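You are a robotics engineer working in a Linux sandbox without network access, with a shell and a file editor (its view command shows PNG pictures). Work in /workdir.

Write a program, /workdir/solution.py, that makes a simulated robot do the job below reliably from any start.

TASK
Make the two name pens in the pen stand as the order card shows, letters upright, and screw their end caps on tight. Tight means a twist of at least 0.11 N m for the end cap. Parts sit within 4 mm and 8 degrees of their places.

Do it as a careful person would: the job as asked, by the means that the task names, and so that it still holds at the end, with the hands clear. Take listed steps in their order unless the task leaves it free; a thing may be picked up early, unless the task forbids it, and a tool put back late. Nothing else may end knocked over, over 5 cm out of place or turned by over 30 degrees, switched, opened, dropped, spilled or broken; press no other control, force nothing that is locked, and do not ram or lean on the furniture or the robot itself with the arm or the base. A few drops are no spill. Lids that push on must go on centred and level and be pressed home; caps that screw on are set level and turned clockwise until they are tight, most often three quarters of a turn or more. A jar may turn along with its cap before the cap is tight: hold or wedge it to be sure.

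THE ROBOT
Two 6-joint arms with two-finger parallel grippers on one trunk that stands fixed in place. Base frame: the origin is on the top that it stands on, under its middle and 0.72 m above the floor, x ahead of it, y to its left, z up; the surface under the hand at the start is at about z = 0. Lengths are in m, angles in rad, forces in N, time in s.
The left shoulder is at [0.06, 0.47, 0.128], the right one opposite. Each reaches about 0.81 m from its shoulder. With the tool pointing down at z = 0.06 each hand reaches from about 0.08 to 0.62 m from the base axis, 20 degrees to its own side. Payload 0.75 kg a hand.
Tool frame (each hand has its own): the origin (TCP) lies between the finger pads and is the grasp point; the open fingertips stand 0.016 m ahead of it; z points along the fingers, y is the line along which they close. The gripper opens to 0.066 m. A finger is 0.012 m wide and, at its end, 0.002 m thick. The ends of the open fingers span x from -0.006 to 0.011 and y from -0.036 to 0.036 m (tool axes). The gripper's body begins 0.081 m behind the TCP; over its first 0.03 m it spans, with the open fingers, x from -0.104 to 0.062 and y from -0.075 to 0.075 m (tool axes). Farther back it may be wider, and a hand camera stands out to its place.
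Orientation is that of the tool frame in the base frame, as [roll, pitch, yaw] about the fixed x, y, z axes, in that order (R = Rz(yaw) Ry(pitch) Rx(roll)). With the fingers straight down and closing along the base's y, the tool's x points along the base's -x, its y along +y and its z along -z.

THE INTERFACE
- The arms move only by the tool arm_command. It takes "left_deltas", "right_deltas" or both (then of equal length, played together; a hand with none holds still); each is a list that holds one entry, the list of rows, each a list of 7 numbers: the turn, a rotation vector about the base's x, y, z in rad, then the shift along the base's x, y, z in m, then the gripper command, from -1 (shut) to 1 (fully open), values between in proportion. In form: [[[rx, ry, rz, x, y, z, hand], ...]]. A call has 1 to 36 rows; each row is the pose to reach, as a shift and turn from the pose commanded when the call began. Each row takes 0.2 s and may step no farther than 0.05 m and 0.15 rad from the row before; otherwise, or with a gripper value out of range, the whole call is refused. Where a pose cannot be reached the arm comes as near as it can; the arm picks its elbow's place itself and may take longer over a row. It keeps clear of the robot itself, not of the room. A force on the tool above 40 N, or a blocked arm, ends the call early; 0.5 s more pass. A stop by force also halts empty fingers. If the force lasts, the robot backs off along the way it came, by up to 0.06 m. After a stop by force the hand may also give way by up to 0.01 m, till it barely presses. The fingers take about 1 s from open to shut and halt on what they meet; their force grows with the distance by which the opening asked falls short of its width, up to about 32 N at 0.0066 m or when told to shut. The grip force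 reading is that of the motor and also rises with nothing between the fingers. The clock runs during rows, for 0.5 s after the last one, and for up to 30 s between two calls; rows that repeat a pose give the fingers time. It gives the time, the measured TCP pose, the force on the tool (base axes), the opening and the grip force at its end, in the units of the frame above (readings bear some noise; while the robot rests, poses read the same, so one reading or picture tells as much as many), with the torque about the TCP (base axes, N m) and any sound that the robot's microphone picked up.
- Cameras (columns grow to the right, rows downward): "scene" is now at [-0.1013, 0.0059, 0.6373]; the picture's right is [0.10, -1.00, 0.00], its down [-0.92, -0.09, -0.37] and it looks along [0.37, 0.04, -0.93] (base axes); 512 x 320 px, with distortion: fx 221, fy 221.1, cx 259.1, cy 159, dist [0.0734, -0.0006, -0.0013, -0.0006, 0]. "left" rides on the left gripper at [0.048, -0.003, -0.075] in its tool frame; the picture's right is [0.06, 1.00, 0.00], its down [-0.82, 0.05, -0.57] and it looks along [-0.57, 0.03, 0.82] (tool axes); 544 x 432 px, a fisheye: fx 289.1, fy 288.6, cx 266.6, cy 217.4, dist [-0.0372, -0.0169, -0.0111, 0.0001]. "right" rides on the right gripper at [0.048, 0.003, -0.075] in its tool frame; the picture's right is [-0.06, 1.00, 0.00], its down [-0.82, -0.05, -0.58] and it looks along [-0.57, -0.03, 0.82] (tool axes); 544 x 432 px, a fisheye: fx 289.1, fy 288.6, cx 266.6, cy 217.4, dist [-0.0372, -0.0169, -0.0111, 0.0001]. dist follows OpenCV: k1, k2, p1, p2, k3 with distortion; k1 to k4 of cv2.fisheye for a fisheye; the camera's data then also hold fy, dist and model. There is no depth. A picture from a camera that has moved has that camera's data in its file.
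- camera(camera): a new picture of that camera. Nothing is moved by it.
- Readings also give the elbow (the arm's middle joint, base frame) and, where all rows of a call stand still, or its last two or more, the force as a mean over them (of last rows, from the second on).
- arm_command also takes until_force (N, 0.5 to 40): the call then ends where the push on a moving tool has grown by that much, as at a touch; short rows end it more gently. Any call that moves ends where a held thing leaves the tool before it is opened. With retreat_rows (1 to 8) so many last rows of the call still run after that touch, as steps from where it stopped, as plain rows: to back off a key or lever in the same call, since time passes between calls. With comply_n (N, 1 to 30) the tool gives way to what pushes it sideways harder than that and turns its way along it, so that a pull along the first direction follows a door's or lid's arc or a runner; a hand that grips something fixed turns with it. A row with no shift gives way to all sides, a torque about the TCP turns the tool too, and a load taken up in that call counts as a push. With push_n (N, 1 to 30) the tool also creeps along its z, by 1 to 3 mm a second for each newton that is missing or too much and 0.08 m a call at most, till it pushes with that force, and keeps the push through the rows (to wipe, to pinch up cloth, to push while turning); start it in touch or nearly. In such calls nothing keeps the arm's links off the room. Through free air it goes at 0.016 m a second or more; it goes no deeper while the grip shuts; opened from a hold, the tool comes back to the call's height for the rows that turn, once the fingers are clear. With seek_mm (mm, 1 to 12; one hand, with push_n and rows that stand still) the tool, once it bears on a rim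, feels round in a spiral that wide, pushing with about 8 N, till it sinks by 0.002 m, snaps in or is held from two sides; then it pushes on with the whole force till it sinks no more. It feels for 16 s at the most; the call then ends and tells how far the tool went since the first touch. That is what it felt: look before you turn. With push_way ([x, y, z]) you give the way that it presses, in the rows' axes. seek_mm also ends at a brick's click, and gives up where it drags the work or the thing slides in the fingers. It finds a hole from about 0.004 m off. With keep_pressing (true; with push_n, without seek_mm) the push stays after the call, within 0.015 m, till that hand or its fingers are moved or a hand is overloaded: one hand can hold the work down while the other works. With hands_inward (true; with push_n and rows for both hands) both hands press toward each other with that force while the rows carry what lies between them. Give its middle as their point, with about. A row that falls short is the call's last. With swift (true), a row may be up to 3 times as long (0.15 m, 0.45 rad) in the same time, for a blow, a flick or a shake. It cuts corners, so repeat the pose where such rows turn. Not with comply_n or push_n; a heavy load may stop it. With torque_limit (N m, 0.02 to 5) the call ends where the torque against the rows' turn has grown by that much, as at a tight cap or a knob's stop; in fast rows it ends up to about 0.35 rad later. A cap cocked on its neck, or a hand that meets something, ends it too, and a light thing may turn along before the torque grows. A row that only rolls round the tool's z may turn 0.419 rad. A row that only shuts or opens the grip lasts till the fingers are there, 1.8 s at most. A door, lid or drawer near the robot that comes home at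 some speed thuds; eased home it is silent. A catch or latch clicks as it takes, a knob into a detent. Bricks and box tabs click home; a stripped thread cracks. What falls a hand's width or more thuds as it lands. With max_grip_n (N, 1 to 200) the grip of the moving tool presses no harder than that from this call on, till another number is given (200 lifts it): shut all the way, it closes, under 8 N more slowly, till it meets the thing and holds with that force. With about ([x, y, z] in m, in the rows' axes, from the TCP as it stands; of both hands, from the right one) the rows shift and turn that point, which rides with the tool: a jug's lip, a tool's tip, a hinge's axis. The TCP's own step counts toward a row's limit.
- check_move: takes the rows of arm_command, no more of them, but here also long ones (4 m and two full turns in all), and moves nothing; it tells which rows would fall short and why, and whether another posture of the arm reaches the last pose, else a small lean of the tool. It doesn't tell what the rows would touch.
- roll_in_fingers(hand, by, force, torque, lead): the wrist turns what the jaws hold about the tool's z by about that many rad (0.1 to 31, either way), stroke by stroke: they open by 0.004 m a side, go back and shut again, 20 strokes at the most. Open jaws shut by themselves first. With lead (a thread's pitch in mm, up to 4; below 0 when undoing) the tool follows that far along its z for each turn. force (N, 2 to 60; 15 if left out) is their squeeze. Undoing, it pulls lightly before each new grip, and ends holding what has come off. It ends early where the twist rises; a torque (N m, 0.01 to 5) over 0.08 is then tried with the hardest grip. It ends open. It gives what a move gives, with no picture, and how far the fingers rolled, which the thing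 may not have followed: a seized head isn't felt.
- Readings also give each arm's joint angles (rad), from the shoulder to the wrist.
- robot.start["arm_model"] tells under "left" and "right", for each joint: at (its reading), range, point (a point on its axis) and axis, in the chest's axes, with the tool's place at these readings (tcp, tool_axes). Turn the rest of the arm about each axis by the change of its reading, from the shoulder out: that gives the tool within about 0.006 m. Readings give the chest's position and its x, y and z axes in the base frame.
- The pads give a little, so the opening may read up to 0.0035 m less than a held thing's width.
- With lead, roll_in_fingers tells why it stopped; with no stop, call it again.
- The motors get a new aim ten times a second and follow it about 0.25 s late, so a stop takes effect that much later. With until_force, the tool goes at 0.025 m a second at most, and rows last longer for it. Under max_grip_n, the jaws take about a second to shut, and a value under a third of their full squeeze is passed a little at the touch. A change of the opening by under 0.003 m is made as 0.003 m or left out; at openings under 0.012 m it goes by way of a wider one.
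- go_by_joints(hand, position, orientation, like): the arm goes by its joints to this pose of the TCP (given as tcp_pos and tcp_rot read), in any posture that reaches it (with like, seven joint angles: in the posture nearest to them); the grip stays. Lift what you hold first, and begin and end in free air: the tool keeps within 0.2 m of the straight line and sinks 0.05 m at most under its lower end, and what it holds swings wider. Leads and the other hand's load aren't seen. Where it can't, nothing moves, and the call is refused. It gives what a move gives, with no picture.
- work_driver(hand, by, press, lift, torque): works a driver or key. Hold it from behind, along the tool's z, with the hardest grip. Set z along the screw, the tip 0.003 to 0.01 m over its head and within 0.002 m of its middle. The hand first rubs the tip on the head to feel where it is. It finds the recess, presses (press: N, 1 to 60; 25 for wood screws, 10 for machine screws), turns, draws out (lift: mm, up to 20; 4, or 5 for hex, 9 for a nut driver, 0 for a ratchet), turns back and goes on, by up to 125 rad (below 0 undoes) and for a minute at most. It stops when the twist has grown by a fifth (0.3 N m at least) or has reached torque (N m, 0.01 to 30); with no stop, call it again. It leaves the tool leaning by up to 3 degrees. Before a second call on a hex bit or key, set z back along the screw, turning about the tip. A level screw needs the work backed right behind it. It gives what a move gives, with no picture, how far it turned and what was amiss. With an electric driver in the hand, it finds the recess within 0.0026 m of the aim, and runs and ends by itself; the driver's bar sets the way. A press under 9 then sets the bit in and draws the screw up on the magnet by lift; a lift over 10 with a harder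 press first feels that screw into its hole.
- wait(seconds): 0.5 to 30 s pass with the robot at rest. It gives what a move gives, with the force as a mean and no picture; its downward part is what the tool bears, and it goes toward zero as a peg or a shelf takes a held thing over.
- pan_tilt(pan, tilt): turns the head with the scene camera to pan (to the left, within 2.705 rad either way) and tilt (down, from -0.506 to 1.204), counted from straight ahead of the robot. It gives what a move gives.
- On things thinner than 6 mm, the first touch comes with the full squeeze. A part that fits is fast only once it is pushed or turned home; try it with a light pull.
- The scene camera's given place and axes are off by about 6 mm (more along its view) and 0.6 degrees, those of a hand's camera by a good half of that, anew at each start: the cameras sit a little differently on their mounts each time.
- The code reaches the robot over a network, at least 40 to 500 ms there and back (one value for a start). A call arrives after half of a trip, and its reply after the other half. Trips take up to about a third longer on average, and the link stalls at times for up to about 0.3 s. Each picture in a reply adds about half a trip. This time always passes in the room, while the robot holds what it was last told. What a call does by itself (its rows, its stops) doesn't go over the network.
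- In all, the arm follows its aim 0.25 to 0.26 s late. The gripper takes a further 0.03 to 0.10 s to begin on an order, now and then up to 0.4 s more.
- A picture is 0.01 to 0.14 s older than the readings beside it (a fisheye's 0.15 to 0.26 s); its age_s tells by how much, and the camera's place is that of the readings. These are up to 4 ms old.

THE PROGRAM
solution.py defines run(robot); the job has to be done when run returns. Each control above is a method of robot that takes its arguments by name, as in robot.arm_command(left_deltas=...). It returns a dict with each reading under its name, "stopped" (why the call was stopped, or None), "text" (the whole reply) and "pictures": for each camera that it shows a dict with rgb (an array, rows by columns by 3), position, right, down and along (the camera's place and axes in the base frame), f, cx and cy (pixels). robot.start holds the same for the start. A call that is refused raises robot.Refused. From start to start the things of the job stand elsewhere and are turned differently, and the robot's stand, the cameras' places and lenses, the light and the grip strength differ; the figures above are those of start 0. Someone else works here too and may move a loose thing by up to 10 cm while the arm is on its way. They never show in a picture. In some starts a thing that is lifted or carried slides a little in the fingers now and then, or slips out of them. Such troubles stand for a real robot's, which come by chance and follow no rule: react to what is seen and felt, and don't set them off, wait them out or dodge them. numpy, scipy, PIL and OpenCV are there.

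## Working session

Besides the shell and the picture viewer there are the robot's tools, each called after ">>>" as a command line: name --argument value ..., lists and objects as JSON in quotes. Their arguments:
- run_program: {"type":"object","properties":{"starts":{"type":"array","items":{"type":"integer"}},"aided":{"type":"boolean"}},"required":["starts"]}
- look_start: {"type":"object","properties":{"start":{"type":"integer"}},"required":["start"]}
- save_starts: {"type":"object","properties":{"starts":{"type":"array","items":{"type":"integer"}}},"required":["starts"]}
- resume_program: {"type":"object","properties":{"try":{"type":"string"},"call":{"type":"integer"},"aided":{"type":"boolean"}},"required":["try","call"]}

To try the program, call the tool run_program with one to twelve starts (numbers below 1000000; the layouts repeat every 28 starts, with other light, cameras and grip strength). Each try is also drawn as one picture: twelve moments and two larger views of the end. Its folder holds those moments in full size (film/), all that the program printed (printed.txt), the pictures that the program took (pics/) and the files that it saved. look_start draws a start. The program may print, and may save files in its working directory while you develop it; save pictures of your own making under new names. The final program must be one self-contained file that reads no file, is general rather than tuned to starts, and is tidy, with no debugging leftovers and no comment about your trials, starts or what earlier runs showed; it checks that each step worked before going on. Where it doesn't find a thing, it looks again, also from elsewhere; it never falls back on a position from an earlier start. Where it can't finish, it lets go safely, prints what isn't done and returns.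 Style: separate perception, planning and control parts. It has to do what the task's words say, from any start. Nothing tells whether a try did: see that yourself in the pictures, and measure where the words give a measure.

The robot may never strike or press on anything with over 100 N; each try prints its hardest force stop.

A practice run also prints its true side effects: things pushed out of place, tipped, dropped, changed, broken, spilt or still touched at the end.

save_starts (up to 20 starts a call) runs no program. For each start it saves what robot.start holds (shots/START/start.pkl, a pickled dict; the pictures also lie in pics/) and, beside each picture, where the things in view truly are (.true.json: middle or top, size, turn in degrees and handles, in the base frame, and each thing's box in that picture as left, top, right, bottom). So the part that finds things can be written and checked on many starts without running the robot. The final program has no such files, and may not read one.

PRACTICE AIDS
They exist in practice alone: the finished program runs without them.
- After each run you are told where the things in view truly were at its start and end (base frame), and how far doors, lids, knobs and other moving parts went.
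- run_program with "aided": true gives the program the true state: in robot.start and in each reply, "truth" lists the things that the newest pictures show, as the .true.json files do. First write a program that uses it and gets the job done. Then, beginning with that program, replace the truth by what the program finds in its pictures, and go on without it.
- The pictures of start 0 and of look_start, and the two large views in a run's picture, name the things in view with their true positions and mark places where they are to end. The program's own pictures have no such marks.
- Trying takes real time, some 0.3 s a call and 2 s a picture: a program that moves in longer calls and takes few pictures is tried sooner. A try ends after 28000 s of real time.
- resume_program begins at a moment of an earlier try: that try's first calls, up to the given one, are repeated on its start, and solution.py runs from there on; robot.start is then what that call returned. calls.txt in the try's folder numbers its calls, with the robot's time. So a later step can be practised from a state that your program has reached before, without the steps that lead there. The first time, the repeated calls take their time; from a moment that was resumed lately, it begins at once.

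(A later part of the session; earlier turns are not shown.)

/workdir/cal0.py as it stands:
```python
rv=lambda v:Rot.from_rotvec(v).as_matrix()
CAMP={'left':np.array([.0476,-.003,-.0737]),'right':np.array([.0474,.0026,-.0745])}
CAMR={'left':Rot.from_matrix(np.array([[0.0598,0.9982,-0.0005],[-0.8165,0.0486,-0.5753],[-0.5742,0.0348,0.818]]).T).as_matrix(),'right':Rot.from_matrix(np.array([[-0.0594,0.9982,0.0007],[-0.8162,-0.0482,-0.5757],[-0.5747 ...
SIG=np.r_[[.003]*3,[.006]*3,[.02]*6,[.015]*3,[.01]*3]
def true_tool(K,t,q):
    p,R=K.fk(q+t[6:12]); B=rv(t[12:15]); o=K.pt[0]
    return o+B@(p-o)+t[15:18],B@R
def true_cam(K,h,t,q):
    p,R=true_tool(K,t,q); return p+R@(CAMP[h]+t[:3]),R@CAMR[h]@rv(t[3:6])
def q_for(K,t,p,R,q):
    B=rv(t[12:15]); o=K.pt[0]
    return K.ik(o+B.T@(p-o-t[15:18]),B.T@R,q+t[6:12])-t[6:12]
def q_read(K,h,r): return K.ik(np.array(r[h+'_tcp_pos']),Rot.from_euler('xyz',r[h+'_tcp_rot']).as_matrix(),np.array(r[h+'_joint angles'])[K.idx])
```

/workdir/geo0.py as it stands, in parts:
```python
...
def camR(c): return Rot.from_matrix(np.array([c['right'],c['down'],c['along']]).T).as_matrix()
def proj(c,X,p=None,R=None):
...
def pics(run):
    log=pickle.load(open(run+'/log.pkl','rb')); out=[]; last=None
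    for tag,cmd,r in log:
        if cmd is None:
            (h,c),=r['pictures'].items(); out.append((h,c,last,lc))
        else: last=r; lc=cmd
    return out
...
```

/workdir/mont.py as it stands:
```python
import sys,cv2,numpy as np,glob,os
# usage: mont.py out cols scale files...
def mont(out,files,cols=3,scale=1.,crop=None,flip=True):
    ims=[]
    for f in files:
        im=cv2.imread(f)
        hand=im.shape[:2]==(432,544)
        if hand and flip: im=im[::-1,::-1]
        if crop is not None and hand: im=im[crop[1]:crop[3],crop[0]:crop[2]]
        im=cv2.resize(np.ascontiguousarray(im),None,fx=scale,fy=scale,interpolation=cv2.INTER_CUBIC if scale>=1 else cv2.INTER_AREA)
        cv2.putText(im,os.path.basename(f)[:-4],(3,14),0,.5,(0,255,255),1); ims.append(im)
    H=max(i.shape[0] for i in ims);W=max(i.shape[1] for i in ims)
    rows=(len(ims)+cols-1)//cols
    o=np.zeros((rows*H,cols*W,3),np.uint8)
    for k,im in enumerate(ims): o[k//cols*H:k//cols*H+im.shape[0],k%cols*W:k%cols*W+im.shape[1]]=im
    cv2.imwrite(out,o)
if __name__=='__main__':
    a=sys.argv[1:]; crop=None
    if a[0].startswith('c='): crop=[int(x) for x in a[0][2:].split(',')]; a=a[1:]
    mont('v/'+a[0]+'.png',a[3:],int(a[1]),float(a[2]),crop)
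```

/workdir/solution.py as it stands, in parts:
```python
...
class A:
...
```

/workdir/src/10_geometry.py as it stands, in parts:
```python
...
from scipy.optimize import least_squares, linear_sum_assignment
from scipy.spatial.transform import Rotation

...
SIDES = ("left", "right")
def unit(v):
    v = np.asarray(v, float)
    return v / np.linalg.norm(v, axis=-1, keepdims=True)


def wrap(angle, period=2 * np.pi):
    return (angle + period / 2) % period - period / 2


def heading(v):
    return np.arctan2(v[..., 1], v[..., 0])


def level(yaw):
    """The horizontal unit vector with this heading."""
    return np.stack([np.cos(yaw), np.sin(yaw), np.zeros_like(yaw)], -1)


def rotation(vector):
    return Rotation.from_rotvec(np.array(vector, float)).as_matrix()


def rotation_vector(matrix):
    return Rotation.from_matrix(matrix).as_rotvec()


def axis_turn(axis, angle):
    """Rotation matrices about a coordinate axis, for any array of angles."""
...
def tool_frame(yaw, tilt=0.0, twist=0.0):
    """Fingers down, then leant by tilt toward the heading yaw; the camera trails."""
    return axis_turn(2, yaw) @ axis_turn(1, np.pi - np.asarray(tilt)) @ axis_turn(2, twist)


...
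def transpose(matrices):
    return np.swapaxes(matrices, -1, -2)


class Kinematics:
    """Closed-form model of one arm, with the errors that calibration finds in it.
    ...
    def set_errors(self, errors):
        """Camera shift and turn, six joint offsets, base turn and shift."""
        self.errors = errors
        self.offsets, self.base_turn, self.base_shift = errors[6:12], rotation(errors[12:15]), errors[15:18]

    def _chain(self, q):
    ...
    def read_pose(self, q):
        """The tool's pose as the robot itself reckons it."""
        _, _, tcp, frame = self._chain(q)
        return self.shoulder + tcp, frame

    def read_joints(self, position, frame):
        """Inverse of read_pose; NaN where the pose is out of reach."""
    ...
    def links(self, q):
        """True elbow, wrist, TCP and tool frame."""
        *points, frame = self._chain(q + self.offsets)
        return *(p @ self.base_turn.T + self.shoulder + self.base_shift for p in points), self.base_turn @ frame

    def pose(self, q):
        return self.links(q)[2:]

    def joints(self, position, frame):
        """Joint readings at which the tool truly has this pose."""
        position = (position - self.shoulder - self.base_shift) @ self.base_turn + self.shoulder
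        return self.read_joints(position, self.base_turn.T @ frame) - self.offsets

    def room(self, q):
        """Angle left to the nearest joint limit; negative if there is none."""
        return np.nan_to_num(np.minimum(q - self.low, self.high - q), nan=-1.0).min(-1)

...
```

```bash
cd /workdir && cat old/an3.py old/an5.py old/an6.py
```

```text
from geo0 import *
import sys
def blobs(c):
    im=cv2.GaussianBlur(c['rgb'].astype(np.float32),(0,0),.7); R,G,B=im[...,0],im[...,1],im[...,2]
    wood=(R>G)&(G>B*1.1)&(R>90); w=np.median(im[wood],0)
    br=(B+2)/(R+2)/(w[2]/w[0]); gr=(G+2)/(R+2)/(w[1]/w[0])
    out=[]
    for kind,m in (('letter',(br>1.27)&(br<1.9)&(R>w[0]*.6)),('yellow',(br<.55)&(R>w[0]*.55)&(gr>.88)),('pink',(gr<.8)&(br>.9)&(br<1.4)&(R>w[0]*.6))):
        m=cv2.morphologyEx(m.astype(np.uint8),cv2.MORPH_CLOSE,np.ones((3,3),np.uint8))
        for k in cv2.findContours(m,cv2.RETR_EXTERNAL,cv2.CHAIN_APPROX_NONE)[0]:
            hull=cv2.convexHull(k); M=cv2.moments(hull)
            if 30<M['m00']<4000: out.append((kind,M['m10']/M['m00'],M['m01']/M['m00'],M['m00']))
    return out
if __name__=='__main__':
  run=sys.argv[1]; s=int(run.split('start')[1])
  T=[t for t in truth(s) if 'bead' in t['name']]; X=np.array([t['centre'] for t in T]); X[:,2]=[t['size'][2]/2 for t in T]; kinds=[t['name'].split()[0] for t in T]
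  P=pics(run); res=[]
  for n,(h,c,r,cmd) in enumerate(P):
    b=blobs(c); p0=np.array(c['position']);R0=camR(c)
    if not b: continue
    U=np.array([x[1:3] for x in b]); A=np.array([x[3] for x in b])
    exp=np.array([{'letter':1.45*.015**2,'yellow':.026*.024*.8,'pink':.018*.016*.8}[k] for k in kinds])*(c['f']/np.linalg.norm(X-p0,axis=1))**2
    ok=np.array([[k==x[0] for x in b] for k in kinds])&(A[None]/exp[:,None]>.65)&(A[None]/exp[:,None]<1.5)
    best=None
    u0=proj(c,X)
    for i,j in zip(*np.nonzero(ok&(np.linalg.norm(u0[:,None]-U[None],axis=2)<45))):
      for roll in(-.05,0,.05):
        d=U[j]-u0[i]; x=np.array([d[1]/289,-d[0]/289,roll,0,0,0])
        for it,th in enumerate((14,9,6,4)):
            u=proj(c,X,p0+x[3:],R0@Rot.from_rotvec(x[:3]).as_matrix()); D=np.linalg.norm(u[:,None]-U[None],axis=2)+1e3*~ok
            I=np.nonzero(D.min(1)<th)[0]; J=D.argmin(1)[I]
            if len(I)<3: break
            sol=least_squares(lambda x:np.r_[(proj(c,X[I],p0+x[3:],R0@Rot.from_rotvec(x[:3]).as_matrix())-U[J]).ravel(),x[3:]/.02],x,method='lm'); x=sol.x
        else:
            sc=len(I)-sol.cost*.03
            if best is None or sc>best[0]: best=(sc,x,I,J,sol)
    if best is None: print(n,'none'); continue
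    sc,x,I,J,sol=best
    res.append((n,h,I,U[J],x))
    sd=np.sqrt(np.diag(np.linalg.inv(sol.jac.T@sol.jac)))
    print(n,h,len(I),'rms %.2f'%np.sqrt(sol.cost/len(I)),'rot',np.degrees(x[:3]).round(1),'pos',(x[3:]*1e3).round(1),'sd',np.degrees(sd[:3]).max().round(1),(sd[3:].max()*1e3).round(1),'q',np.array(r[h+'_joint angles'])[[0,1,3,4,5,6]].round(2))
  pickle.dump((X,res),open(run+'/pnp.pkl','wb'))
from geo0 import *
exec(open('cal0.py').read())
from an3 import blobs
run='runs/006_start2'; st=pickle.load(open(f'shots/2/start.pkl','rb')); P=pics(run); X,res=pickle.load(open(run+'/pnp.pkl','rb'))
K={h:Kin(st['arm_model'][h],np.array(st['chest position'])) for h in('left','right')}
Q=[q_read(K[h],h,r) for h,c,r,_ in P]
obs=[(n,I,U) for n,h,I,U,x in res if abs(x[:3]).max()<.12 and len(I)>=4]
T={}
for h in K:
    f=lambda t:np.r_[np.concatenate([(proj(P[n][1],X[I],*true_cam(K[h],h,t,Q[n]))-U).ravel() for n,I,U in obs if P[n][0]==h])/.5,t/SIG]
    T[h]=least_squares(f,np.zeros(18),loss='soft_l1').x; print(h,T[h].round(4).tolist())
# dark holes
pts=[]
for n,(h,c,r,_) in enumerate(P):
    p,R=true_cam(K[h],h,T[h],Q[n]); g=c['rgb'][...,0]
    for k,hole in enumerate([(.268,.035,.04),(.268,-.065,.04)]):
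        u=proj(c,np.array(hole),p,R)[0]; d=np.linalg.norm(hole-p)
        for ct in cv2.findContours((g<95).astype(np.uint8),cv2.RETR_LIST,cv2.CHAIN_APPROX_NONE)[0]:
            if len(ct)<15 or len(ct)>150: continue
            e=cv2.fitEllipse(ct)
            if np.linalg.norm(np.array(e[0])-u)<.02/d*289 and abs(cv2.contourArea(ct)/(np.pi/4*e[1][0]*e[1][1]+1e-9)-1)<.05 and .01<(e[1][1]+1)/289*d<.018: pts.append((k,n,np.array(e[0]),(e[1][1]+1)/289*d,p,R))
for k in(0,1):
    o=[x for x in pts if x[0]==k]
    s=least_squares(lambda X:np.concatenate([proj(P[x[1]][1],X,x[4],x[5])[0]-x[2] for x in o]),[.27,0,.04],loss='soft_l1'); print(k,len(o),s.x,np.median(abs(s.fun)),np.median([x[3] for x in o]))
pickle.dump(T,open('T2.pkl','wb'))
def tv(n,z,x,y,res):
    h,c,r,_=P[n]; return topview(c,*true_cam(K[h],h,T[h],Q[n]),z=z,x=x,y=y,res=res)[...,::-1]
a=np.hstack([tv(n,.04,(.22,.32),(-.125,.125),1/3000) for n in (32,34)]); b=np.hstack([tv(n,.0,(.22,.32),(-.125,.125),1/3000) for n in (30,34)])
c_=np.hstack([tv(n,.0055,(.27,.40),(-.39,-.14),1/3000) for n in (33,54)])
o=np.vstack([a[:,:1500],b[:,:1500],c_[:,:1500]]).copy()
for x in range(0,1500,30): cv2.line(o,(x,0),(x,12 if x%150 else 25),(0,0,255));cv2.line(o,(x,600),(x,612 if x%150 else 625),(0,0,255))
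cv2.imwrite('v/a.png',o)
from geo0 import *
ims=[];S={}
for s in range(28):
    st=pickle.load(open(f'shots/{s}/start.pkl','rb')); c=st['pictures']['scene']; p=np.array(c['position']);R=camR(c)
    tv=topview(c,p,R,z=.043,x=(.1,.45),y=(-.3,.35),res=.002).astype(np.float32)
    best=None
    for a in np.radians(np.arange(-30,31,2)):
        u,v=np.meshgrid(np.arange(-40,41)*.002,np.arange(-14,15)*.002); 
        X=u*np.cos(a)-v*np.sin(a);Y=u*np.sin(a)+v*np.cos(a)
        t=np.zeros(X.shape+(3,),np.float32)+(190,135,75)
        t[np.hypot(abs(X)-.045,Y)<.007]=(40,25,10); t[(abs(X+.064)<.004)&(abs(Y)<.015)]=(50,160,145); t[(abs(X-.064)<.004)&(abs(Y)<.015)]=(135,70,150)
        m=cv2.matchTemplate(tv,cv2.GaussianBlur(t.astype(np.float32),(0,0),1),cv2.TM_CCOEFF_NORMED); _,mx,_,l=cv2.minMaxLoc(m)
        if best is None or mx>best[0]: best=(mx,.45-(l[1]+14)*.002,.35-(l[0]+40)*.002,a)
    mx,x,y,a=best; d=np.array([np.sin(a),np.cos(a)])*-.045*np.array([1,-1]); te=np.array([x,y])+d;pu=np.array([x,y])-d
    L=np.array([.06,.47]);Rr=np.array([.06,-.47]); n=np.linalg.norm
    print(s,'%.2f  %.3f %.3f %5.1f'%(mx,x,y,np.degrees(a)),'teal L %.3f R %.3f  purple L %.3f R %.3f'%(n(te-L),n(te-Rr),n(pu-L),n(pu-Rr)))
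    im=topview(c,p,R,z=.005,x=(-.12,.7),y=(-.6,.6),res=.004)[...,::-1].copy(); cv2.putText(im,str(s),(3,14),0,.5,(0,0,255),2); ims.append(im[:205,:300])
ims+=[ims[0]*0]*2
cv2.imwrite('v/a.png',np.vstack([np.hstack(ims[i*5:i*5+5]) for i in range(6)]))
```

```bash
cd /workdir && cat > /tmp/a.py <<'E'
import sys; sys.path.insert(0,'/workdir')
from geo0 import *
exec(open('cal0.py').read())
exec(open('/workdir/src/10_geometry.py').read())
run='runs/006_start2'; st=pickle.load(open(f'shots/2/start.pkl','rb')); P=pics(run); X0,res=pickle.load(open(run+'/pnp.pkl','rb'))
K={h:Kinematics(st['arm_model'][h],np.array(st['chest position'])) for h in SIDES}
obs=[(n,I,U) for n,h,I,U,x in res if abs(x[:3]).max()<.12 and len(I)>=4]
def qs(mode):
    Q=[]
    for h,c,r,_ in P:
        a=K[h].read_joints(np.array(r[h+'_tcp_pos']),Rot.from_euler('xyz',r[h+'_tcp_rot']).as_matrix())
        R=camR(c)@CAMR[h].T; b=K[h].read_joints(c['position']-R@CAMP[h],R)
        j=np.array(r[h+'_joint angles'])[K[h].JOINTS]*K[h].signs
        Q.append({'tcp':a,'cam':b,'j':j,'avg':(a+b+j)/3}[mode])
    return np.array(Q)
for mode in('tcp','cam','j','avg'):
    Q=qs(mode)
    def f(x):
        X=X0+np.c_[x[36:].reshape(-1,2),np.zeros(len(X0))]; out=[]
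        for k,h in enumerate(SIDES):
            t=x[18*k:18*k+18]; K[h].set_errors(t); p,R=K[h].pose(Q); p=p+R@(CAMP[h]+t[:3]); R=R@CAMR[h]@rotation(t[3:6])
            out+=[(proj(P[n][1],X[I],p[n],R[n])-U).ravel() for n,I,U in obs if P[n][0]==h]
        return np.r_[np.concatenate(out)/.5,x[:36]/np.tile(SIG,2),x[36:]/.001]
    s=least_squares(f,np.zeros(36+2*len(X0)),loss='soft_l1',x_scale=.01); n=len(s.x)
    print(mode,round(s.cost,1),np.median(abs(s.fun[:-n]))*.5,len(s.fun)-n)
    if mode=='cam': pickle.dump({h:s.x[18*k:18*k+18] for k,h in enumerate(SIDES)},open('E2.pkl','wb')); print(s.x[:36].reshape(2,18))
E
python3 /tmp/a.py
```

```text
tcp 262.8 0.2757793265950852 544
cam 260.5 0.26824256176347205 544
[[-0.0026  0.0006 -0.0022  0.0052  0.0016 -0.0009  0.0087  0.0018  0.012  -0.0458 -0.0251 -0.033  -0.008  -0.0196  0.0047 -0.0036  0.0045 -0.0044]
 [-0.003  -0.0009  0.0036 -0.0037  0.0028  0.0008  0.0019  0.0015 -0.0049 -0.0226 -0.0387 -0.0122 -0.006  -0.0149  0.001  -0.0137  0.0009 -0.0042]]
j 329.6 0.32607492448615716 544
avg 265.8 0.2727078112644108 544
```

```bash
cd /workdir && cat > src/20_camera.py <<'E'


# ============================================================================
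# Perception
# ============================================================================


class View:
    """A picture with its lens and its place in the room."""

    def __init__(self, data, arm=None, q=None):
        self.rgb = np.asarray(data["rgb"])[..., :3]
        self.focal = np.array([data["f"], data.get("fy", data["f"])])
        self.middle = np.array([data["cx"], data["cy"]])
        self.dist = np.array(data.get("dist", np.zeros(5)), float)
        self.fisheye = data.get("model") == "fisheye"
        self.position, self.frame = given_place(data)
        self.arm, self.q = arm, q
        self.update()

    def update(self):
        """Take over the newest calibration of the arm that carries the camera."""
        if self.arm is not None:
            self.position, self.frame = self.arm.camera_pose(self.q)

    def pixels(self, local):
        """Pixels of points given in the camera's axes."""
        x, y, z, k = local[..., 0], local[..., 1], local[..., 2], self.dist
        if self.fisheye:
            across = np.maximum(np.hypot(x, y), 1e-12)
            angle = np.arctan2(across, z)
            t = np.minimum(angle, 1.15) ** 2
            scale = angle * (1 + t * (k[0] + t * (k[1] + t * (k[2] + t * k[3])))) / across
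            x, y = x * scale, y * scale
        else:
            a, b = x / np.maximum(z, 1e-3), y / np.maximum(z, 1e-3)
            r = np.minimum(a * a + b * b, 4.0)
            scale = 1 + r * (k[0] + r * (k[1] + r * k[4]))
            x = a * scale + 2 * k[2] * a * b + k[3] * (r + 2 * a * a)
            y = b * scale + 2 * k[3] * a * b + k[2] * (r + 2 * b * b)
        return np.stack([x, y], -1) * self.focal + self.middle

    def project(self, points):
        return self.pixels((np.asarray(points) - self.position) @ self.frame)

    def rays(self, pixels):
        """Unit directions in the room through these pixels."""
        aim = (np.asarray(pixels, float) - self.middle) / self.focal
        flat = aim.copy()
        for _ in range(12):
            if self.fisheye:
                angle = np.linalg.norm(flat, axis=-1, keepdims=True)
                local = np.concatenate([flat * np.sinc(angle / np.pi), np.cos(angle)], -1)
            else:
                local = np.concatenate([flat, np.ones_like(flat[..., :1])], -1)
            flat += 0.8 * (aim - (self.pixels(local) - self.middle) / self.focal)
        return unit(local) @ self.frame.T

    def at_height(self, pixels, z):
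        rays = self.rays(pixels)
        return self.position + rays * (z - self.position[2]) / np.minimum(rays[..., 2:], -1e-3)

    def pixel_size(self, point):
        return np.linalg.norm(point - self.position, axis=-1) / self.focal[0]

    def frames(self, points, border=8):
        pixels = self.project(points)
        return ((pixels > border) & (pixels < np.array(self.rgb.shape[1::-1]) - border)).all(-1)

    def sample(self, points):
        """The colours at a grid of points in the room."""
        pixels = self.project(points).astype(np.float32)
        return cv2.remap(self.rgb, pixels[..., 0], pixels[..., 1], cv2.INTER_CUBIC,
                         borderMode=cv2.BORDER_REPLICATE).astype(np.float32)


def given_place(picture):
    axes = np.array([picture["right"], picture["down"], picture["along"]]).T
    return np.array(picture["position"], float), Rotation.from_matrix(axes).as_matrix()
E
cat > src/50_space.py <<'E'


# ============================================================================
# Planning
# ============================================================================

# Balls (x, y, z, radius in mm, tool frame) that cover a finger and the hand's body.
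FINGER_BALLS = 1e-3 * np.array([
    [0, 1.5, 13.5, 2.5], [3, 1.5, 13.5, 2.5], [7, 1.5, 13.5, 2.5], [-2, 3, 6, 4.5], [8, 3, 6, 4.5],
    [-3, 5, -4, 7], [9, 5, -4, 7], [-6, 9, -19, 10], [11, 9, -19, 10],
    [-10, 14, -40, 15], [14, 14, -40, 15], [-10, 14, -62, 18], [14, 14, -62, 18]])
BODY_BALLS = 1e-3 * np.array(
    [[x, y, -92, 21] for x in (-14, 12) for y in (-62, -31, 0, 31, 62)]
    + [[51, 0, -84, 16], [42, 0, -112, 24], [-82, -10, -108, 28], [-82, 10, -108, 28], [-48, 0, -122, 26],
       [0, 0, -130, 42], [0, 0, -165, 38], [0, 0, -200, 38]])


def hand_balls(opening):
    finger = FINGER_BALLS + [0, opening / 2, 0, 0]
    return np.vstack([finger, finger * [1, -1, 1, 1], BODY_BALLS])


def arm_balls(kin, q, hand):
    """Centres and radii of balls that cover the moving part of an arm."""
    elbow, wrist, tcp, frame = kin.links(q)
    shares = np.linspace(0, 1, 7)[:-1, None]
    fore = elbow[..., None, :] + shares * (wrist - elbow)[..., None, :]
    upper = elbow[..., None, :] + shares[1:4] * (kin.shoulder - elbow)[..., None, :]
    centres = np.concatenate([tcp[..., None, :] + hand[:, :3] @ transpose(frame), fore, upper], -2)
    return centres, np.concatenate([hand[:, 3], np.full(6, 0.04), np.full(3, 0.055)])


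def balls_along(a, b, radius):
    count = int(np.linalg.norm(np.subtract(b, a)) / max(radius, 0.004)) + 2
    return np.column_stack([np.linspace(a, b, count), np.full(count, radius)])


@dataclass
class Space:
    """What an arm must keep clear of: balls, boxes (centre, axes, half sizes) and the table."""
    balls: np.ndarray
    boxes: list
    floor: float = 0.0

    def gaps(self, centres, radii):
        """The least gap for each set of balls."""
        flat = centres.reshape(-1, 3)
        gap = flat[:, 2] - self.floor
        for centre, axes, half in self.boxes:
            outside = np.abs((flat - centre) @ axes) - half
            gap = np.minimum(gap, np.linalg.norm(np.maximum(outside, 0), axis=1) + np.minimum(outside.max(1), 0))
        near = self.balls[((self.balls[:, :3] > flat.min(0) - 0.15) & (self.balls[:, :3] < flat.max(0) + 0.15)).all(1)]
        if len(near):
            gap = np.minimum(gap, (cdist(flat, near[:, :3]) - near[:, 3]).min(1))
        return (gap.reshape(centres.shape[:-1]) - radii).min(-1)

    def clearance(self, kin, q, hand):
        return self.gaps(*arm_balls(kin, q, hand))


JOINT_LEVERS = np.array([0.5, 0.5, 0.4, 0.15, 0.2, 0.1])


def joint_line(a, b, step=0.015):
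    return np.linspace(a, b, int(np.abs(b - a) @ JOINT_LEVERS / step) + 2)


def find_route(kin, hand, space, start, goal, rng, margin=0.03):
    """A short chain of postures whose straight joint lines are free, or None.

    The margin is asked for in full only away from the two ends.
    """
    ends = np.array([start, goal])
    end_places, end_gaps = kin.pose(ends)[0], space.clearance(kin, ends, hand)

    def free(q):
        away = np.maximum(cdist(kin.pose(q)[0], end_places) - 0.01, 0)
        return space.clearance(kin, q, hand) >= np.minimum(margin, (end_gaps - 0.003 + 0.15 * away).min(1))

    nodes, known = ends, {}
    for spread in (0.0, 0.05, 0.1, 0.2, 0.3, 0.4):
        if spread:
            shares = rng.choice([0, 0.25, 0.5, 0.75, 1], (120, 1))
            extra = start + shares * (goal - start) + rng.normal(0, spread, (120, 6)) / (JOINT_LEVERS + 0.2)
            extra = np.clip(extra, kin.low, kin.high)
            nodes = np.vstack([nodes, extra[free(extra)][:25]])
        cost = cdist(nodes * JOINT_LEVERS, nodes * JOINT_LEVERS) + 0.03
        for _ in range(60):
            for (i, j), is_free in known.items():
                if not is_free:
                    cost[i, j] = cost[j, i] = 0
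            before = dijkstra(cost, indices=0, return_predecessors=True)[1]
            if before[1] < 0:
                break
            chain = [1]
            while chain[0]:
                chain.insert(0, before[chain[0]])
            for edge in zip(chain, chain[1:]):
                if edge not in known:
                    known[edge] = free(joint_line(*nodes[list(edge)])).all()
                if not known[edge]:
                    break
            else:
                return nodes[chain]
    return None
E
cat > src/60_arm.py <<'E'


# ============================================================================
# Control
# ============================================================================


class Trouble(Exception):
    """A step did not work."""


class Arm:
    """One arm with its gripper and camera, commanded through its joints."""

    FULL_OPENING = 0.066

    def __init__(self, robot, side, start):
        self.robot, self.side = robot, side
        self.kin = Kinematics(start["arm_model"][side], np.array(start["chest position"]))
        self.take_readings(start)
        self.command, self.grip = self.q.copy(), 1.0
        self.mount_samples = []
        self.note_mount(start["pictures"][side])

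    # ---- state

    def take_readings(self, reply):
        frame = Rotation.from_euler("xyz", reply[self.side + "_tcp_rot"]).as_matrix()
        self.q = self.kin.read_joints(np.array(reply[self.side + "_tcp_pos"]), frame)
        self.opening = reply[self.side + "_grip_width"]
        self.force = np.array(reply[self.side + "_contact_force"])
        self.reply = reply
        return reply

    def pose(self):
        return self.kin.pose(self.q)

    def point(self, local):
        position, frame = self.pose()
        return position + frame @ local

    def note_mount(self, picture):
        """Average the camera's place on the hand as the robot gives it."""
        (tcp, tool), (position, frame) = self.kin.read_pose(self.q), given_place(picture)
        self.mount_samples.append(np.concatenate([tool.T @ (position - tcp), rotation_vector(tool.T @ frame)]))
        mean = np.mean(self.mount_samples, 0)
        self.mount = mean[:3], rotation(mean[3:])

    def camera_pose(self, q):
        (position, frame), errors = self.kin.pose(q), self.kin.errors
        return position + frame @ (self.mount[0] + errors[:3]), frame @ self.mount[1] @ rotation(errors[3:6])

    def look(self):
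        picture = self.robot.camera(camera=self.side)["pictures"][self.side]
        position, frame = given_place(picture)
        tool = frame @ self.mount[1].T
        return View(picture, self, self.kin.read_joints(position - tool @ self.mount[0], tool))

    # ---- motion

    def play(self, postures, **options):
        """Command one posture per row."""
        for first in range(0, len(postures), 36):
            part = np.array(postures[first:first + 36])
            (origin, frame), (positions, frames) = self.kin.read_pose(self.command), self.kin.read_pose(part)
            rows = np.column_stack([rotation_vector(frames @ frame.T), positions - origin, np.full(len(part), self.grip)])
            reply = self.take_readings(self.robot.arm_command(**{self.side + "_deltas": [rows.tolist()]}, **options))
            self.command = part[-1]
            if reply["stopped"]:
                self.command = self.q.copy()
                break
        return reply

    def follow(self, chain, pace=1.0, rest=0, **options):
        """Run along straight joint lines through these commands, at a share of full speed."""
        dense = np.vstack([joint_line(a, b, 0.002) for a, b in zip([self.command, *chain], chain)])
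        positions, frames = self.kin.read_pose(dense)
        steps = np.maximum(np.linalg.norm(np.diff(positions, axis=0), axis=1) / 0.045,
                           np.linalg.norm(rotation_vector(frames[1:] @ transpose(frames[:-1])), axis=1) / 0.135)
        steps = np.maximum(steps, np.abs(np.diff(dense, axis=0)).max(1) / 0.2)
        gone = np.concatenate([[0], np.cumsum(steps / pace + 1e-9)])
        marks = np.linspace(0, gone[-1], int(gone[-1]) + 2)[1:]
        rows = np.column_stack([np.interp(marks, gone, joint) for joint in dense.T])
        return self.play([*rows] + [rows[-1]] * rest, **options)

    def jump(self, q):
        """Go by the robot's own joint move, which also sets the command anew."""
        position, frame = self.kin.read_pose(q)
        self.take_readings(self.robot.go_by_joints(
            hand=self.side, position=position.tolist(), orientation=Rotation.from_matrix(frame).as_euler("xyz").tolist(),
            like=np.insert(q * self.kin.signs, 2, 0).tolist()))
        self.command = q.copy()

    def set_opening(self, opening, **options):
        self.grip = float(np.clip(2 * opening / self.FULL_OPENING - 1, -1, 1))
        return self.play([self.command], **options)
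E
sed -i 's/^from scipy.spatial.transform import Rotation/from scipy.sparse.csgraph import dijkstra\nfrom scipy.spatial.distance import cdist\nfrom scipy.spatial.transform import Rotation/' src/10_geometry.py
cat > dev.py <<'E'


# ---- development helpers
import pickle, os, sys, time
np.set_printoptions(precision=4, suppress=True, linewidth=200)
def short(r):
    return ' | '.join(l for l in r['text'].split('\n') if not l.startswith(('left_','right_','chest','head','t:')) and 'joints allow' not in l)
LOG=[]; VIEWS=[]
_play=Arm.play
def play(self,postures,**o):
    q0,c0=self.q.copy(),self.command.copy(); r=_play(self,postures,**o)
    LOG.append((self.side,q0,c0,np.array(postures),self.q.copy(),self.force,r['t'],o,self.opening))
    if r['stopped']: print('STOP',short(r))
    return r
Arm.play=play
_look=Arm.look
def look(self):
    v=_look(self); VIEWS.append((self.side,v.q,v.position,v.frame,self.opening)); return v
Arm.look=look
def setup(robot,s=2,cmd=None):
    st=pickle.load(open(f'/workdir/shots/{s}/start.pkl','rb')); E=pickle.load(open(f'/workdir/E{s}.pkl','rb')); A={}
    for h in SIDES:
        a=A[h]=Arm(robot,h,st); a.kin.set_errors(E[h])
        a.mount=(np.array([.0476,-.003,-.0737]),rotation([-.4907,-.4614,1.4598])) if h=='left' else (np.array([.0474,.0026,-.0745]),rotation([-.4691,-.4989,1.5737]))
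        a.take_readings(robot.start)
        if cmd: a.command,a.grip=pickle.load(open(cmd,'rb'))[h]
    return A['left'],A['right']
def finish(*arms):
    pickle.dump((LOG,VIEWS),open('log.pkl','wb')); pickle.dump({a.side:(a.command,a.grip) for a in arms},open('cmd.pkl','wb'))
def show(r,*names):
    for t in r.get('truth',[]):
        if any(n in t['name'] for n in names): print('   ',t['name'],t['centre'],t['yaw'],t['tilt'],t['foot_top_z'])
def save(name,im): cv2.imwrite(name+'.png',np.ascontiguousarray(im[...,::-1]).clip(0,255).astype(np.uint8))
E
cat > mk.sh <<'E'
#!/bin/bash
# usage: mk.sh expfile  -> solution.py (experiment)
cat src/*.py dev.py "$@" > solution.py; python3 -m py_compile solution.py
E
chmod +x mk.sh; mkdir -p exp; cat > exp/fric.py <<'E'
def run(robot):
    L,R=setup(robot,2); rng=np.random.default_rng(0)
    for a,o,s in((L,R,1),(R,L,-1)):
        a.jump(a.q); a.jump(a.kin.joints(np.array([.3,.35*s,.2]),tool_frame(-.5*s)))
    for a,s in((L,1),(R,-1)):
        for i in range(22):
            while 1:
                r=rng.uniform(.2,.6); az=-s*rng.uniform(.2,1.2); p=a.kin.shoulder*[1,1,0]+r*level(np.array(az))+[0,0,rng.uniform(.1,.22)]
                q=a.kin.joints(p,tool_frame(az+rng.uniform(-.9,.9),rng.uniform(0,.8)))
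                if a.kin.room(q)>.05 and p[0]<.38 and p[0]>.15 and p[1]*s>-.02: break
            a.follow([q],pace=.8); a.play([q]*3)
            F=a.pose()[1]
            a.follow([a.kin.joints(p-[0,0,.025],F)],pace=.25); a.play([a.command]*3)
            for k in range(2):
                a.follow([a.command+rng.normal(0,.02,6)],pace=.2)
        a.follow([a.kin.joints(np.array([.3,.35*s,.2]),tool_frame(-.5*s))])
    finish(L,R)
E
./mk.sh exp/fric.py
```

```text
(no output)
```

>>> run_program --starts '[2]'

```text
start 2: the program ran to its end; ended at 354 s after 270 calls; force stops 0; side effects: none; picture: runs/014_start2/film.png
truly, at the start (base frame, m): teal pen middle [0.302, -0.265, 0.006], turned 180.0 degrees; letter bead middle [0.365, 0.041, 0.008], turned 6.0 degrees; letter bead middle [0.287, 0.193, 0.008], turned -123.0 degrees; letter bead middle [0.274, 0.147, 0.008], turned -139.0 degrees; letter bead middle [0.163, 0.142, 0.008], turned 24.0 degrees; letter bead middle [0.362, 0.081, 0.008], turned 112.0 degrees; letter bead middle [0.38, -0.049, 0.008], turned -133.0 degrees; pink round bead middle [0.123, -0.031, 0.007], turned 83.0 degrees; purple pen middle [0.376, -0.255, 0.006], turned -179.0 degrees; yellow round bead middle [0.435, 0.027, 0.011], turned 15.0 degrees; letter bead middle [0.336, 0.289, 0.008], turned 173.0 degrees; letter bead middle [0.108, 0.288, 0.008], turned -69.0 degrees; letter bead middle [0.405, 0.157, 0.008], turned 41.0 degrees; letter bead middle [0.275, -0.134, 0.008], turned -150.0 degrees; yellow round bead middle [0.448, -0.118, 0.011], turned 35.0 degrees; end cap middle [0.105, -0.269, 0.007], turned 154.0 degrees
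truly, at the end (base frame, m): teal pen middle [0.302, -0.265, 0.006], turned 180.0 degrees; letter bead middle [0.365, 0.041, 0.008], turned 6.0 degrees; letter bead middle [0.287, 0.193, 0.008], turned -123.0 degrees; letter bead middle [0.274, 0.147, 0.008], turned -139.0 degrees; letter bead middle [0.163, 0.142, 0.008], turned 24.0 degrees; letter bead middle [0.362, 0.081, 0.008], turned 112.0 degrees; letter bead middle [0.38, -0.049, 0.008], turned -133.0 degrees; pink round bead middle [0.123, -0.031, 0.007], turned 83.0 degrees; purple pen middle [0.376, -0.255, 0.006], turned -179.0 degrees; yellow round bead middle [0.435, 0.027, 0.011], turned 15.0 degrees; letter bead middle [0.336, 0.289, 0.008], turned 173.0 degrees; letter bead middle [0.108, 0.288, 0.008], turned -69.0 degrees; letter bead middle [0.405, 0.157, 0.008], turned 41.0 degrees; letter bead middle [0.275, -0.134, 0.008], turned -150.0 degrees; yellow round bead middle [0.448, -0.118, 0.011], turned 35.0 degrees; end cap middle [0.105, -0.269, 0.007], turned 154.0 degrees
```

```bash
cd /workdir && cat > lib.py <<'E'
import glob
for f in sorted(glob.glob('/workdir/src/*.py'))+['/workdir/dev.py']: exec(compile(open(f).read(),f,'exec'))
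def plot(series,name='a',cols=3,W=480,H=300):
    """series: list of (title,[(x,y,color),...])"""
    rows=(len(series)+cols-1)//cols; im=np.full((rows*H,cols*W,3),255,np.uint8)
    for k,(t,ss) in enumerate(series):
        ox,oy=k%cols*W,k//cols*H; X=np.concatenate([s[0] for s in ss]);Y=np.concatenate([s[1] for s in ss])
        x0,x1,y0,y1=X.min(),X.max(),Y.min(),Y.max(); f=lambda x,y:(int(ox+20+(x-x0)/(x1-x0+1e-12)*(W-40)),int(oy+H-15-(y-y0)/(y1-y0+1e-12)*(H-40)))
        cv2.rectangle(im,f(x0,y0),f(x1,y1),(200,200,200))
        if y0<0<y1: cv2.line(im,f(x0,0),f(x1,0),(200,200,200))
        if x0<0<x1: cv2.line(im,f(0,y0),f(0,y1),(200,200,200))
        for x,y,c in ss:
            for a,b in zip(x,y): cv2.circle(im,f(a,b),2,c,-1)
        cv2.putText(im,'%s x[%.3g,%.3g] y[%.3g,%.3g]'%(t,x0,x1,y0,y1),(ox+20,oy+16),0,.45,(0,0,0))
    cv2.imwrite(f'/workdir/v/{name}.png',im)
E
cat > /tmp/a.py <<'E'
exec(open('/workdir/lib.py').read())
LOG,_=pickle.load(open('runs/014_start2/log.pkl','rb'))
st=pickle.load(open('shots/2/start.pkl','rb'))
S=[]
for h in SIDES:
    k=Kinematics(st['arm_model'][h],np.array(st['chest position']))
    D=[l for l in LOG if l[0]==h]
    q0=np.array([l[1] for l in D]);c=np.array([l[3][-1] for l in D]);q=np.array([l[4] for l in D]); c0=np.array([l[2] for l in D])
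    e=(q-c)*1e3; mv=(q-q0)*1e3; hold=abs(c-c0).max(1)==0
    el,wr,tcp,F=k._chain(q); rad=level(q[:,0]); r=lambda p:(p*rad).sum(1)
    load=[0*r(wr),r(el)*2.2+ (r(wr)-r(el))*1.3+(r(tcp)-r(wr))*.35,(r(wr)-r(el))*1.3+(r(tcp)-r(wr))*.35,np.sin(q[:,3])*np.sin(q[:,4])*np.sin(q[:,1]+q[:,2]),np.hypot(F[:,0,2],F[:,1,2]),q[:,5]]
    load[0]=r(tcp)
    for j in range(6):
        S.append((h+str(j),[(load[j][m],e[m,j],col) for m,col in((~hold&(mv[:,j]>5),(0,0,255)),(~hold&(mv[:,j]<-5),(255,0,0)),(~hold&(abs(mv[:,j])<5),(0,180,0)),(hold,(0,0,0)))]))
    print(h,'hold moves',abs(mv[hold]).mean(0))
plot(S,H=240)
E
python3 /tmp/a.py
```

```text
left hold moves [0.5824 1.2204 1.7731 1.4243 1.6623 1.6329]
right hold moves [0.7238 0.9671 1.5577 1.5106 1.2951 1.632 ]
```

View /workdir/v/a.png

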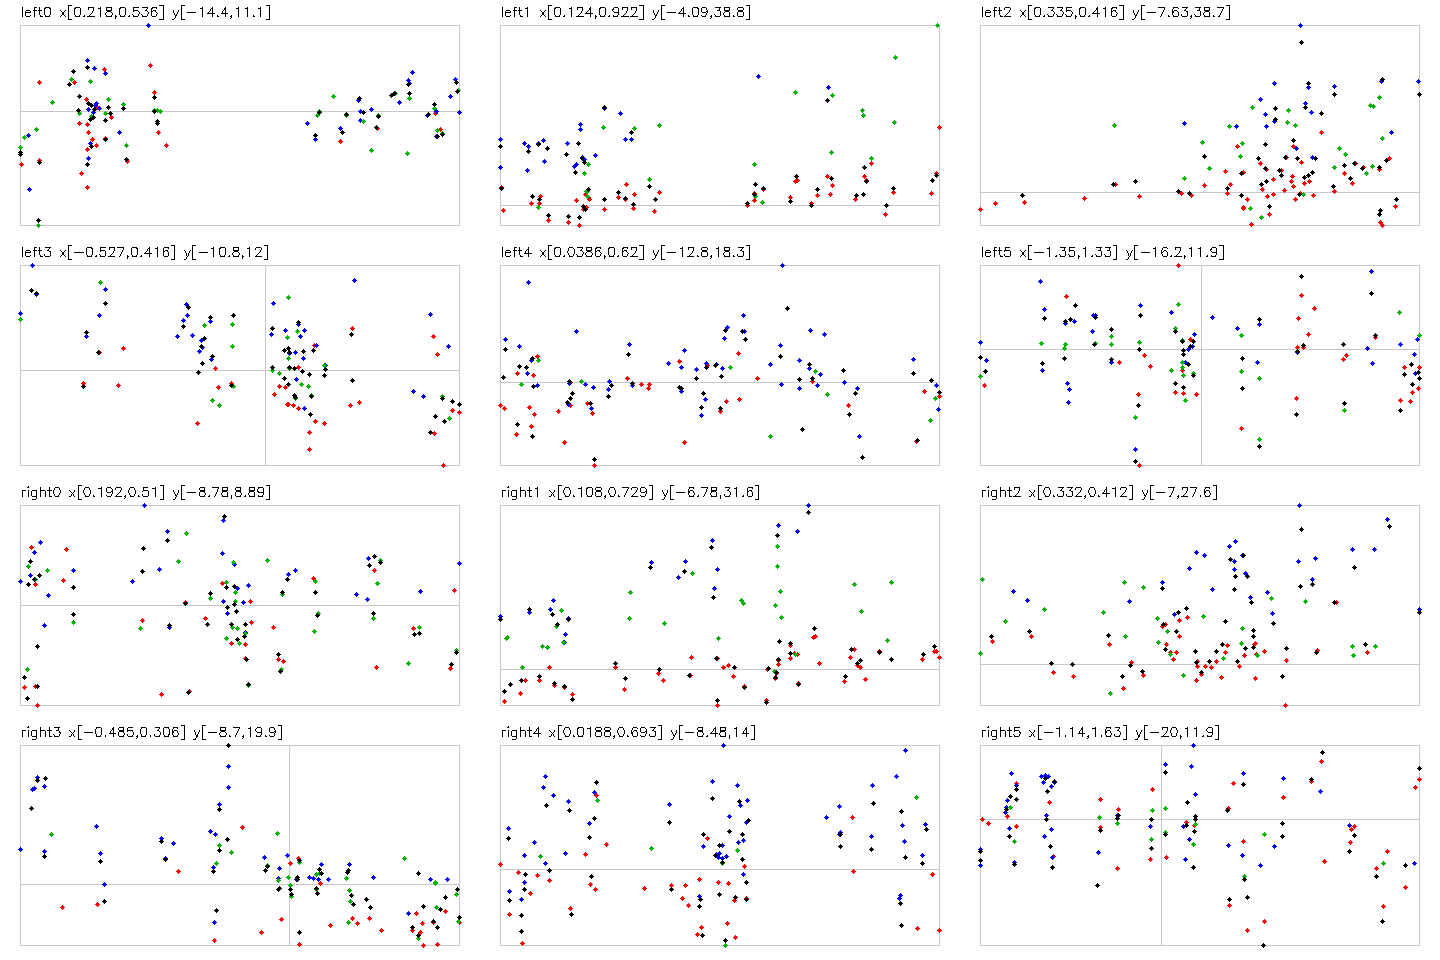

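```bash
cd /workdir && cat >> src/50_space.py <<'E'


def sight_postures(arm, target, rng, azimuth, elevation, distance, off_axis=0.55, count=6000):
    """Random postures whose camera sees the target from within these ranges."""
    azimuths, elevations, distances = (rng.uniform(*span, count) for span in (azimuth, elevation, distance))
    outward = level(azimuths) * np.cos(elevations)[:, None] + UP * np.sin(elevations)[:, None]
    facing = axis_turn(2, azimuths) @ axis_turn(1, -np.pi / 2 - elevations) @ axis_turn(2, rng.uniform(-np.pi, np.pi, count))
    aside = np.column_stack([rng.uniform(-off_axis, off_axis, (count, 2)), np.zeros(count)])
    tools = facing @ rotation(aside) @ arm.mount[1].T
    q = arm.kin.joints(target + outward * distances[:, None] - tools @ arm.mount[0], tools)
    return q[arm.kin.room(q) > 0.05]


def sight_gaps(cameras, target, centres, radii):
    """How far the lines from the cameras to the target pass by sets of balls."""
    line = target - cameras
    offset = centres - cameras[..., None, :]
    share = np.clip(np.einsum("...bi,...i->...b", offset, line) / (line * line).sum(-1)[..., None], 0, 1)
    return ((np.linalg.norm(offset - share[..., None] * line[..., None, :], axis=-1) - radii) / np.maximum(share, 0.3)).min(-1)
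E
cat > exp/common.py <<'E'
HT=np.array([.2694,.0454,.0428]);HP=np.array([.2691,-.0448,.0429]); rng=np.random.default_rng(0)
ST=(HT+HP)/2
def space_for(a,o,extra=[]):
    c,r=arm_balls(o.kin,o.q,hand_balls(o.opening))
    balls=[np.c_[c,r],balls_along([0,0,0],[-.1,0,.64],.05),*extra]
    return Space(np.vstack(balls),[(ST*[1,1,.5],np.eye(3),np.array([.022,.075,.0215])),(ST*[1,1,0],np.eye(3),np.array([.035,.095,.008])),(np.array([.56,0,.15]),np.eye(3),np.array([.05,.3,.25]))])
def travel(a,o,q,load=np.zeros((0,4)),extra=[],pace=.8):
    hand=np.vstack([hand_balls(a.opening),load]); r=find_route(a.kin,hand,space_for(a,o,extra),a.q,q,rng)
    a.follow(r[1:],pace=pace); return r
def line(a,p,F=None,pace=.25,**o):
    p0,F0=a.kin.pose(a.command); F=F0 if F is None else F
    s=np.linspace(0,1,6)[1:,None]
    return a.follow(a.kin.joints(p0+s*(p-p0),rotation(s*rotation_vector(F@F0.T))@F0),pace=pace,**o)
def watch(a,o,target,az,el=(.15,.6),dist=(.11,.22),extra=[],block=None):
    q=sight_postures(a,target,rng,az,el,dist,count=20000); hand=hand_balls(a.opening)
    cam=a.camera_pose(q)[0]; c,r=arm_balls(a.kin,q,hand)
    ok=sight_gaps(cam,target,c[:,:26],r[:26])>.025
    q,cam=q[ok],cam[ok]; cl=space_for(a,o,extra).clearance(a.kin,q,hand)
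    sc=np.where(cl>.025,np.linalg.norm(cam-target,axis=1)+.03*abs(wrap(heading(cam-target)-np.mean(az))),9); i=sc.argmin()
    print('watch',len(q),(cl>.025).sum(),q[i].round(2),'d %.3f az %.2f'%(np.linalg.norm(cam[i]-target),heading(cam[i]-target)),cam[i]); return q[i]
def side(v,X,w=.02,z=(-.02,.02),res=.0002):
    d=X-v.position; e=unit([d[1],-d[0],0]); us=np.arange(-w,w+res/2,res); zs=np.arange(z[1],z[0],-res)
    return v.sample(X+us[None,:,None]*e+zs[:,None,None]*UP),us,zs,e
def info(a): return '%s F %s w %.4f t %.1f'%(a.pose()[0],a.force,a.opening,a.reply['t'])
E
cat > exp/p1.py <<'E'
def run(robot):
    L,R=setup(robot,2)
    for a in (L,R): a.jump(a.q)
    F=tool_frame(np.pi/2,-.5); g=np.array([.302,-.2904,.0055]); tip=np.array([.003,0,.012])
    p=g-F@tip; print(p)
    R.grip=0.; travel(R,L,R.kin.joints(p+[0,0,.04],F)); line(R,p+[0,0,.015]); e=p+[0,0,.015]-R.pose()[0]; print(e)
    line(R,p+e); print(info(R)); R.set_opening(0); print(info(R))
    P,Fr=R.pose(); bot=Fr.T@(np.array([P[0],-.265-.095+.012,.0055])-P); ax=Fr.T@[0,1,0]; print(bot,ax)
    load=balls_along(bot-.012*ax,bot+.178*ax,.007)
    line(R,p+[0,0,.08],pace=.4)
    for yaw in (.3,.5,.7,1.57,1.7,1.9): print(yaw,R.kin.joints(HT+[0,0,.02]-tool_frame(yaw,1.07)@bot,tool_frame(yaw,1.07)))
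    F=tool_frame(.6,1.07); q=R.kin.joints(HT+[0,0,.02]-F@bot,F)
    c,r=arm_balls(R.kin,q,np.vstack([hand_balls(.011),load]))
    travel(L,R,watch(L,R,HT+[0,0,.015],(.6+np.pi/2-.3,.6+np.pi/2+.3),extra=[np.c_[c,r]]))
    L.look()
    print(travel(R,L,R.kin.joints(HT+[0,0,.045]-F@bot,F),load)); print(info(R),R.q-R.command)
    line(R,HT+[0,0,.02]-F@bot); print(info(R),R.point(bot)-HT)
    for a in (L,R): save(a.side,side(a.look(),HT,z=(-.01,.08))[0])
    pickle.dump((bot,ax),open('pen.pkl','wb')); finish(L,R)
E
./mk.sh exp/common.py exp/p1.py
```

```text
(no output)
```

>>> run_program --starts '[2]' --aided true

```text
start 2: the program ran to its end; ended at 24 s after 13 calls; force stops 0; side effects: bead pen0 is still touched; bead pen0 does not stay where it was left; picture: runs/015_start2/film.png
truly, at the start (base frame, m): teal pen middle [0.302, -0.265, 0.006], turned 180.0 degrees; letter bead middle [0.365, 0.041, 0.008], turned 6.0 degrees; letter bead middle [0.287, 0.193, 0.008], turned -123.0 degrees; letter bead middle [0.274, 0.147, 0.008], turned -139.0 degrees; letter bead middle [0.163, 0.142, 0.008], turned 24.0 degrees; letter bead middle [0.362, 0.081, 0.008], turned 112.0 degrees; letter bead middle [0.38, -0.049, 0.008], turned -133.0 degrees; pink round bead middle [0.123, -0.031, 0.007], turned 83.0 degrees; purple pen middle [0.376, -0.255, 0.006], turned -179.0 degrees; yellow round bead middle [0.435, 0.027, 0.011], turned 15.0 degrees; letter bead middle [0.336, 0.289, 0.008], turned 173.0 degrees; letter bead middle [0.108, 0.288, 0.008], turned -69.0 degrees; letter bead middle [0.405, 0.157, 0.008], turned 41.0 degrees; letter bead middle [0.275, -0.134, 0.008], turned -150.0 degrees; yellow round bead middle [0.448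, -0.118, 0.011], turned 35.0 degrees; end cap middle [0.105, -0.269, 0.007], turned 154.0 degrees
truly, at the end (base frame, m): teal pen middle [0.273, 0.046, 0.144], turned -176.0 degrees; letter bead middle [0.365, 0.041, 0.008], turned 6.0 degrees; letter bead middle [0.287, 0.193, 0.008], turned -123.0 degrees; letter bead middle [0.274, 0.147, 0.008], turned -139.0 degrees; letter bead middle [0.163, 0.142, 0.008], turned 24.0 degrees; letter bead middle [0.362, 0.081, 0.008], turned 112.0 degrees; letter bead middle [0.38, -0.049, 0.008], turned -133.0 degrees; pink round bead middle [0.123, -0.031, 0.007], turned 83.0 degrees; purple pen middle [0.376, -0.255, 0.006], turned -179.0 degrees; yellow round bead middle [0.435, 0.027, 0.011], turned 15.0 degrees; letter bead middle [0.336, 0.289, 0.008], turned 173.0 degrees; letter bead middle [0.108, 0.288, 0.008], turned -69.0 degrees; letter bead middle [0.405, 0.157, 0.008], turned 41.0 degrees; yellow round bead middle [0.448, -0.118, 0.011], turned 35.0 degrees; end cap middle [0.105, -0.269, 0.007], turned 154.0 degrees; end cap middle [0.173, -0.311, 0.007], turned 104.0 degrees
[ 0.302  -0.282   0.0146]
[0.0009 0.0005 0.0005]
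[ 0.3021 -0.2814  0.0149] F [-0.8  0.2  6. ] w 0.0329 t 7.5
[ 0.3048 -0.2817  0.0147] F [1.3 1.3 8.6] w 0.0115 t 8.6
[0.0537 0.0001 0.0399] [-0.8776 -0.0001 -0.4793]
0.3 [ 1.4633  0.4867  1.5497 -1.206   1.0509  1.8489]
0.5 [ 1.4218  0.3947  1.7068 -1.3268  0.8284  1.8568]
0.7 [ 1.3598  0.3223  1.8268 -1.4888  0.6008  1.8868]
1.57 [ 0.97    0.3128  1.852   1.6109  0.5632 -1.8791]
1.7 [ 0.9243  0.355   1.7851  1.4912  0.7113 -1.8503]
1.9 [ 0.8708  0.4369  1.6507  1.3501  0.9343 -1.8348]
watch 8266 1919 [-0.97  0.12  2.44 -2.79  0.53  1.34] d 0.126 az 2.08 [0.2133 0.145  0.1115]
[[ 0.8254  0.2214  1.871  -0.2956  1.5172 -0.6421]
 [ 1.2496  0.2782  1.7278 -1.1349  0.9224  1.3248]
 [ 1.3924  0.3152  1.7406 -1.3146  0.728   1.7552]]
[0.2612 0.0378 0.1457] F [-1.3 -5.   0.6] w 0.0115 t 22.2 [ 0.0011  0.009   0.0041  0.0192  0.0053 -0.0131]
[0.262  0.0402 0.1262] F [-0.6  1.2  2.6] w 0.0115 t 23.4 [-0.     -0.0003  0.017 ]
```

```bash
cd /workdir && ls runs/015_start2/pics/*.png; python3 mont.py a 4 0.9 runs/015_start2/pics/00[2-9]*.png runs/015_start2/left.png runs/015_start2/right.png; cat > tr.py <<'E'
import sys,re
E
```

```text
runs/015_start2/pics/000_left.png
runs/015_start2/pics/000_right.png
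runs/015_start2/pics/000_scene.png
runs/015_start2/pics/011_left.png
runs/015_start2/pics/015_left.png
runs/015_start2/pics/016_right.png[ WARN:0@0.007] global loadsave.cpp:275 findDecoder imread_('runs/015_start2/pics/00[2-9]*.png'): can't open/read file: check file path/integrity
Traceback (most recent call last):
  File "/workdir/mont.py", line 20, in <module>
    mont('v/'+a[0]+'.png',a[3:],int(a[1]),float(a[2]),crop)
    ~~~~^^^^^^^^^^^^^^^^^^^^^^^^^^^^^^^^^^^^^^^^^^^^^^^^^^^
  File "/workdir/mont.py", line 7, in mont
    hand=im.shape[:2]==(432,544)
         ^^^^^^^^
AttributeError: 'NoneType' object has no attribute 'shape'
```

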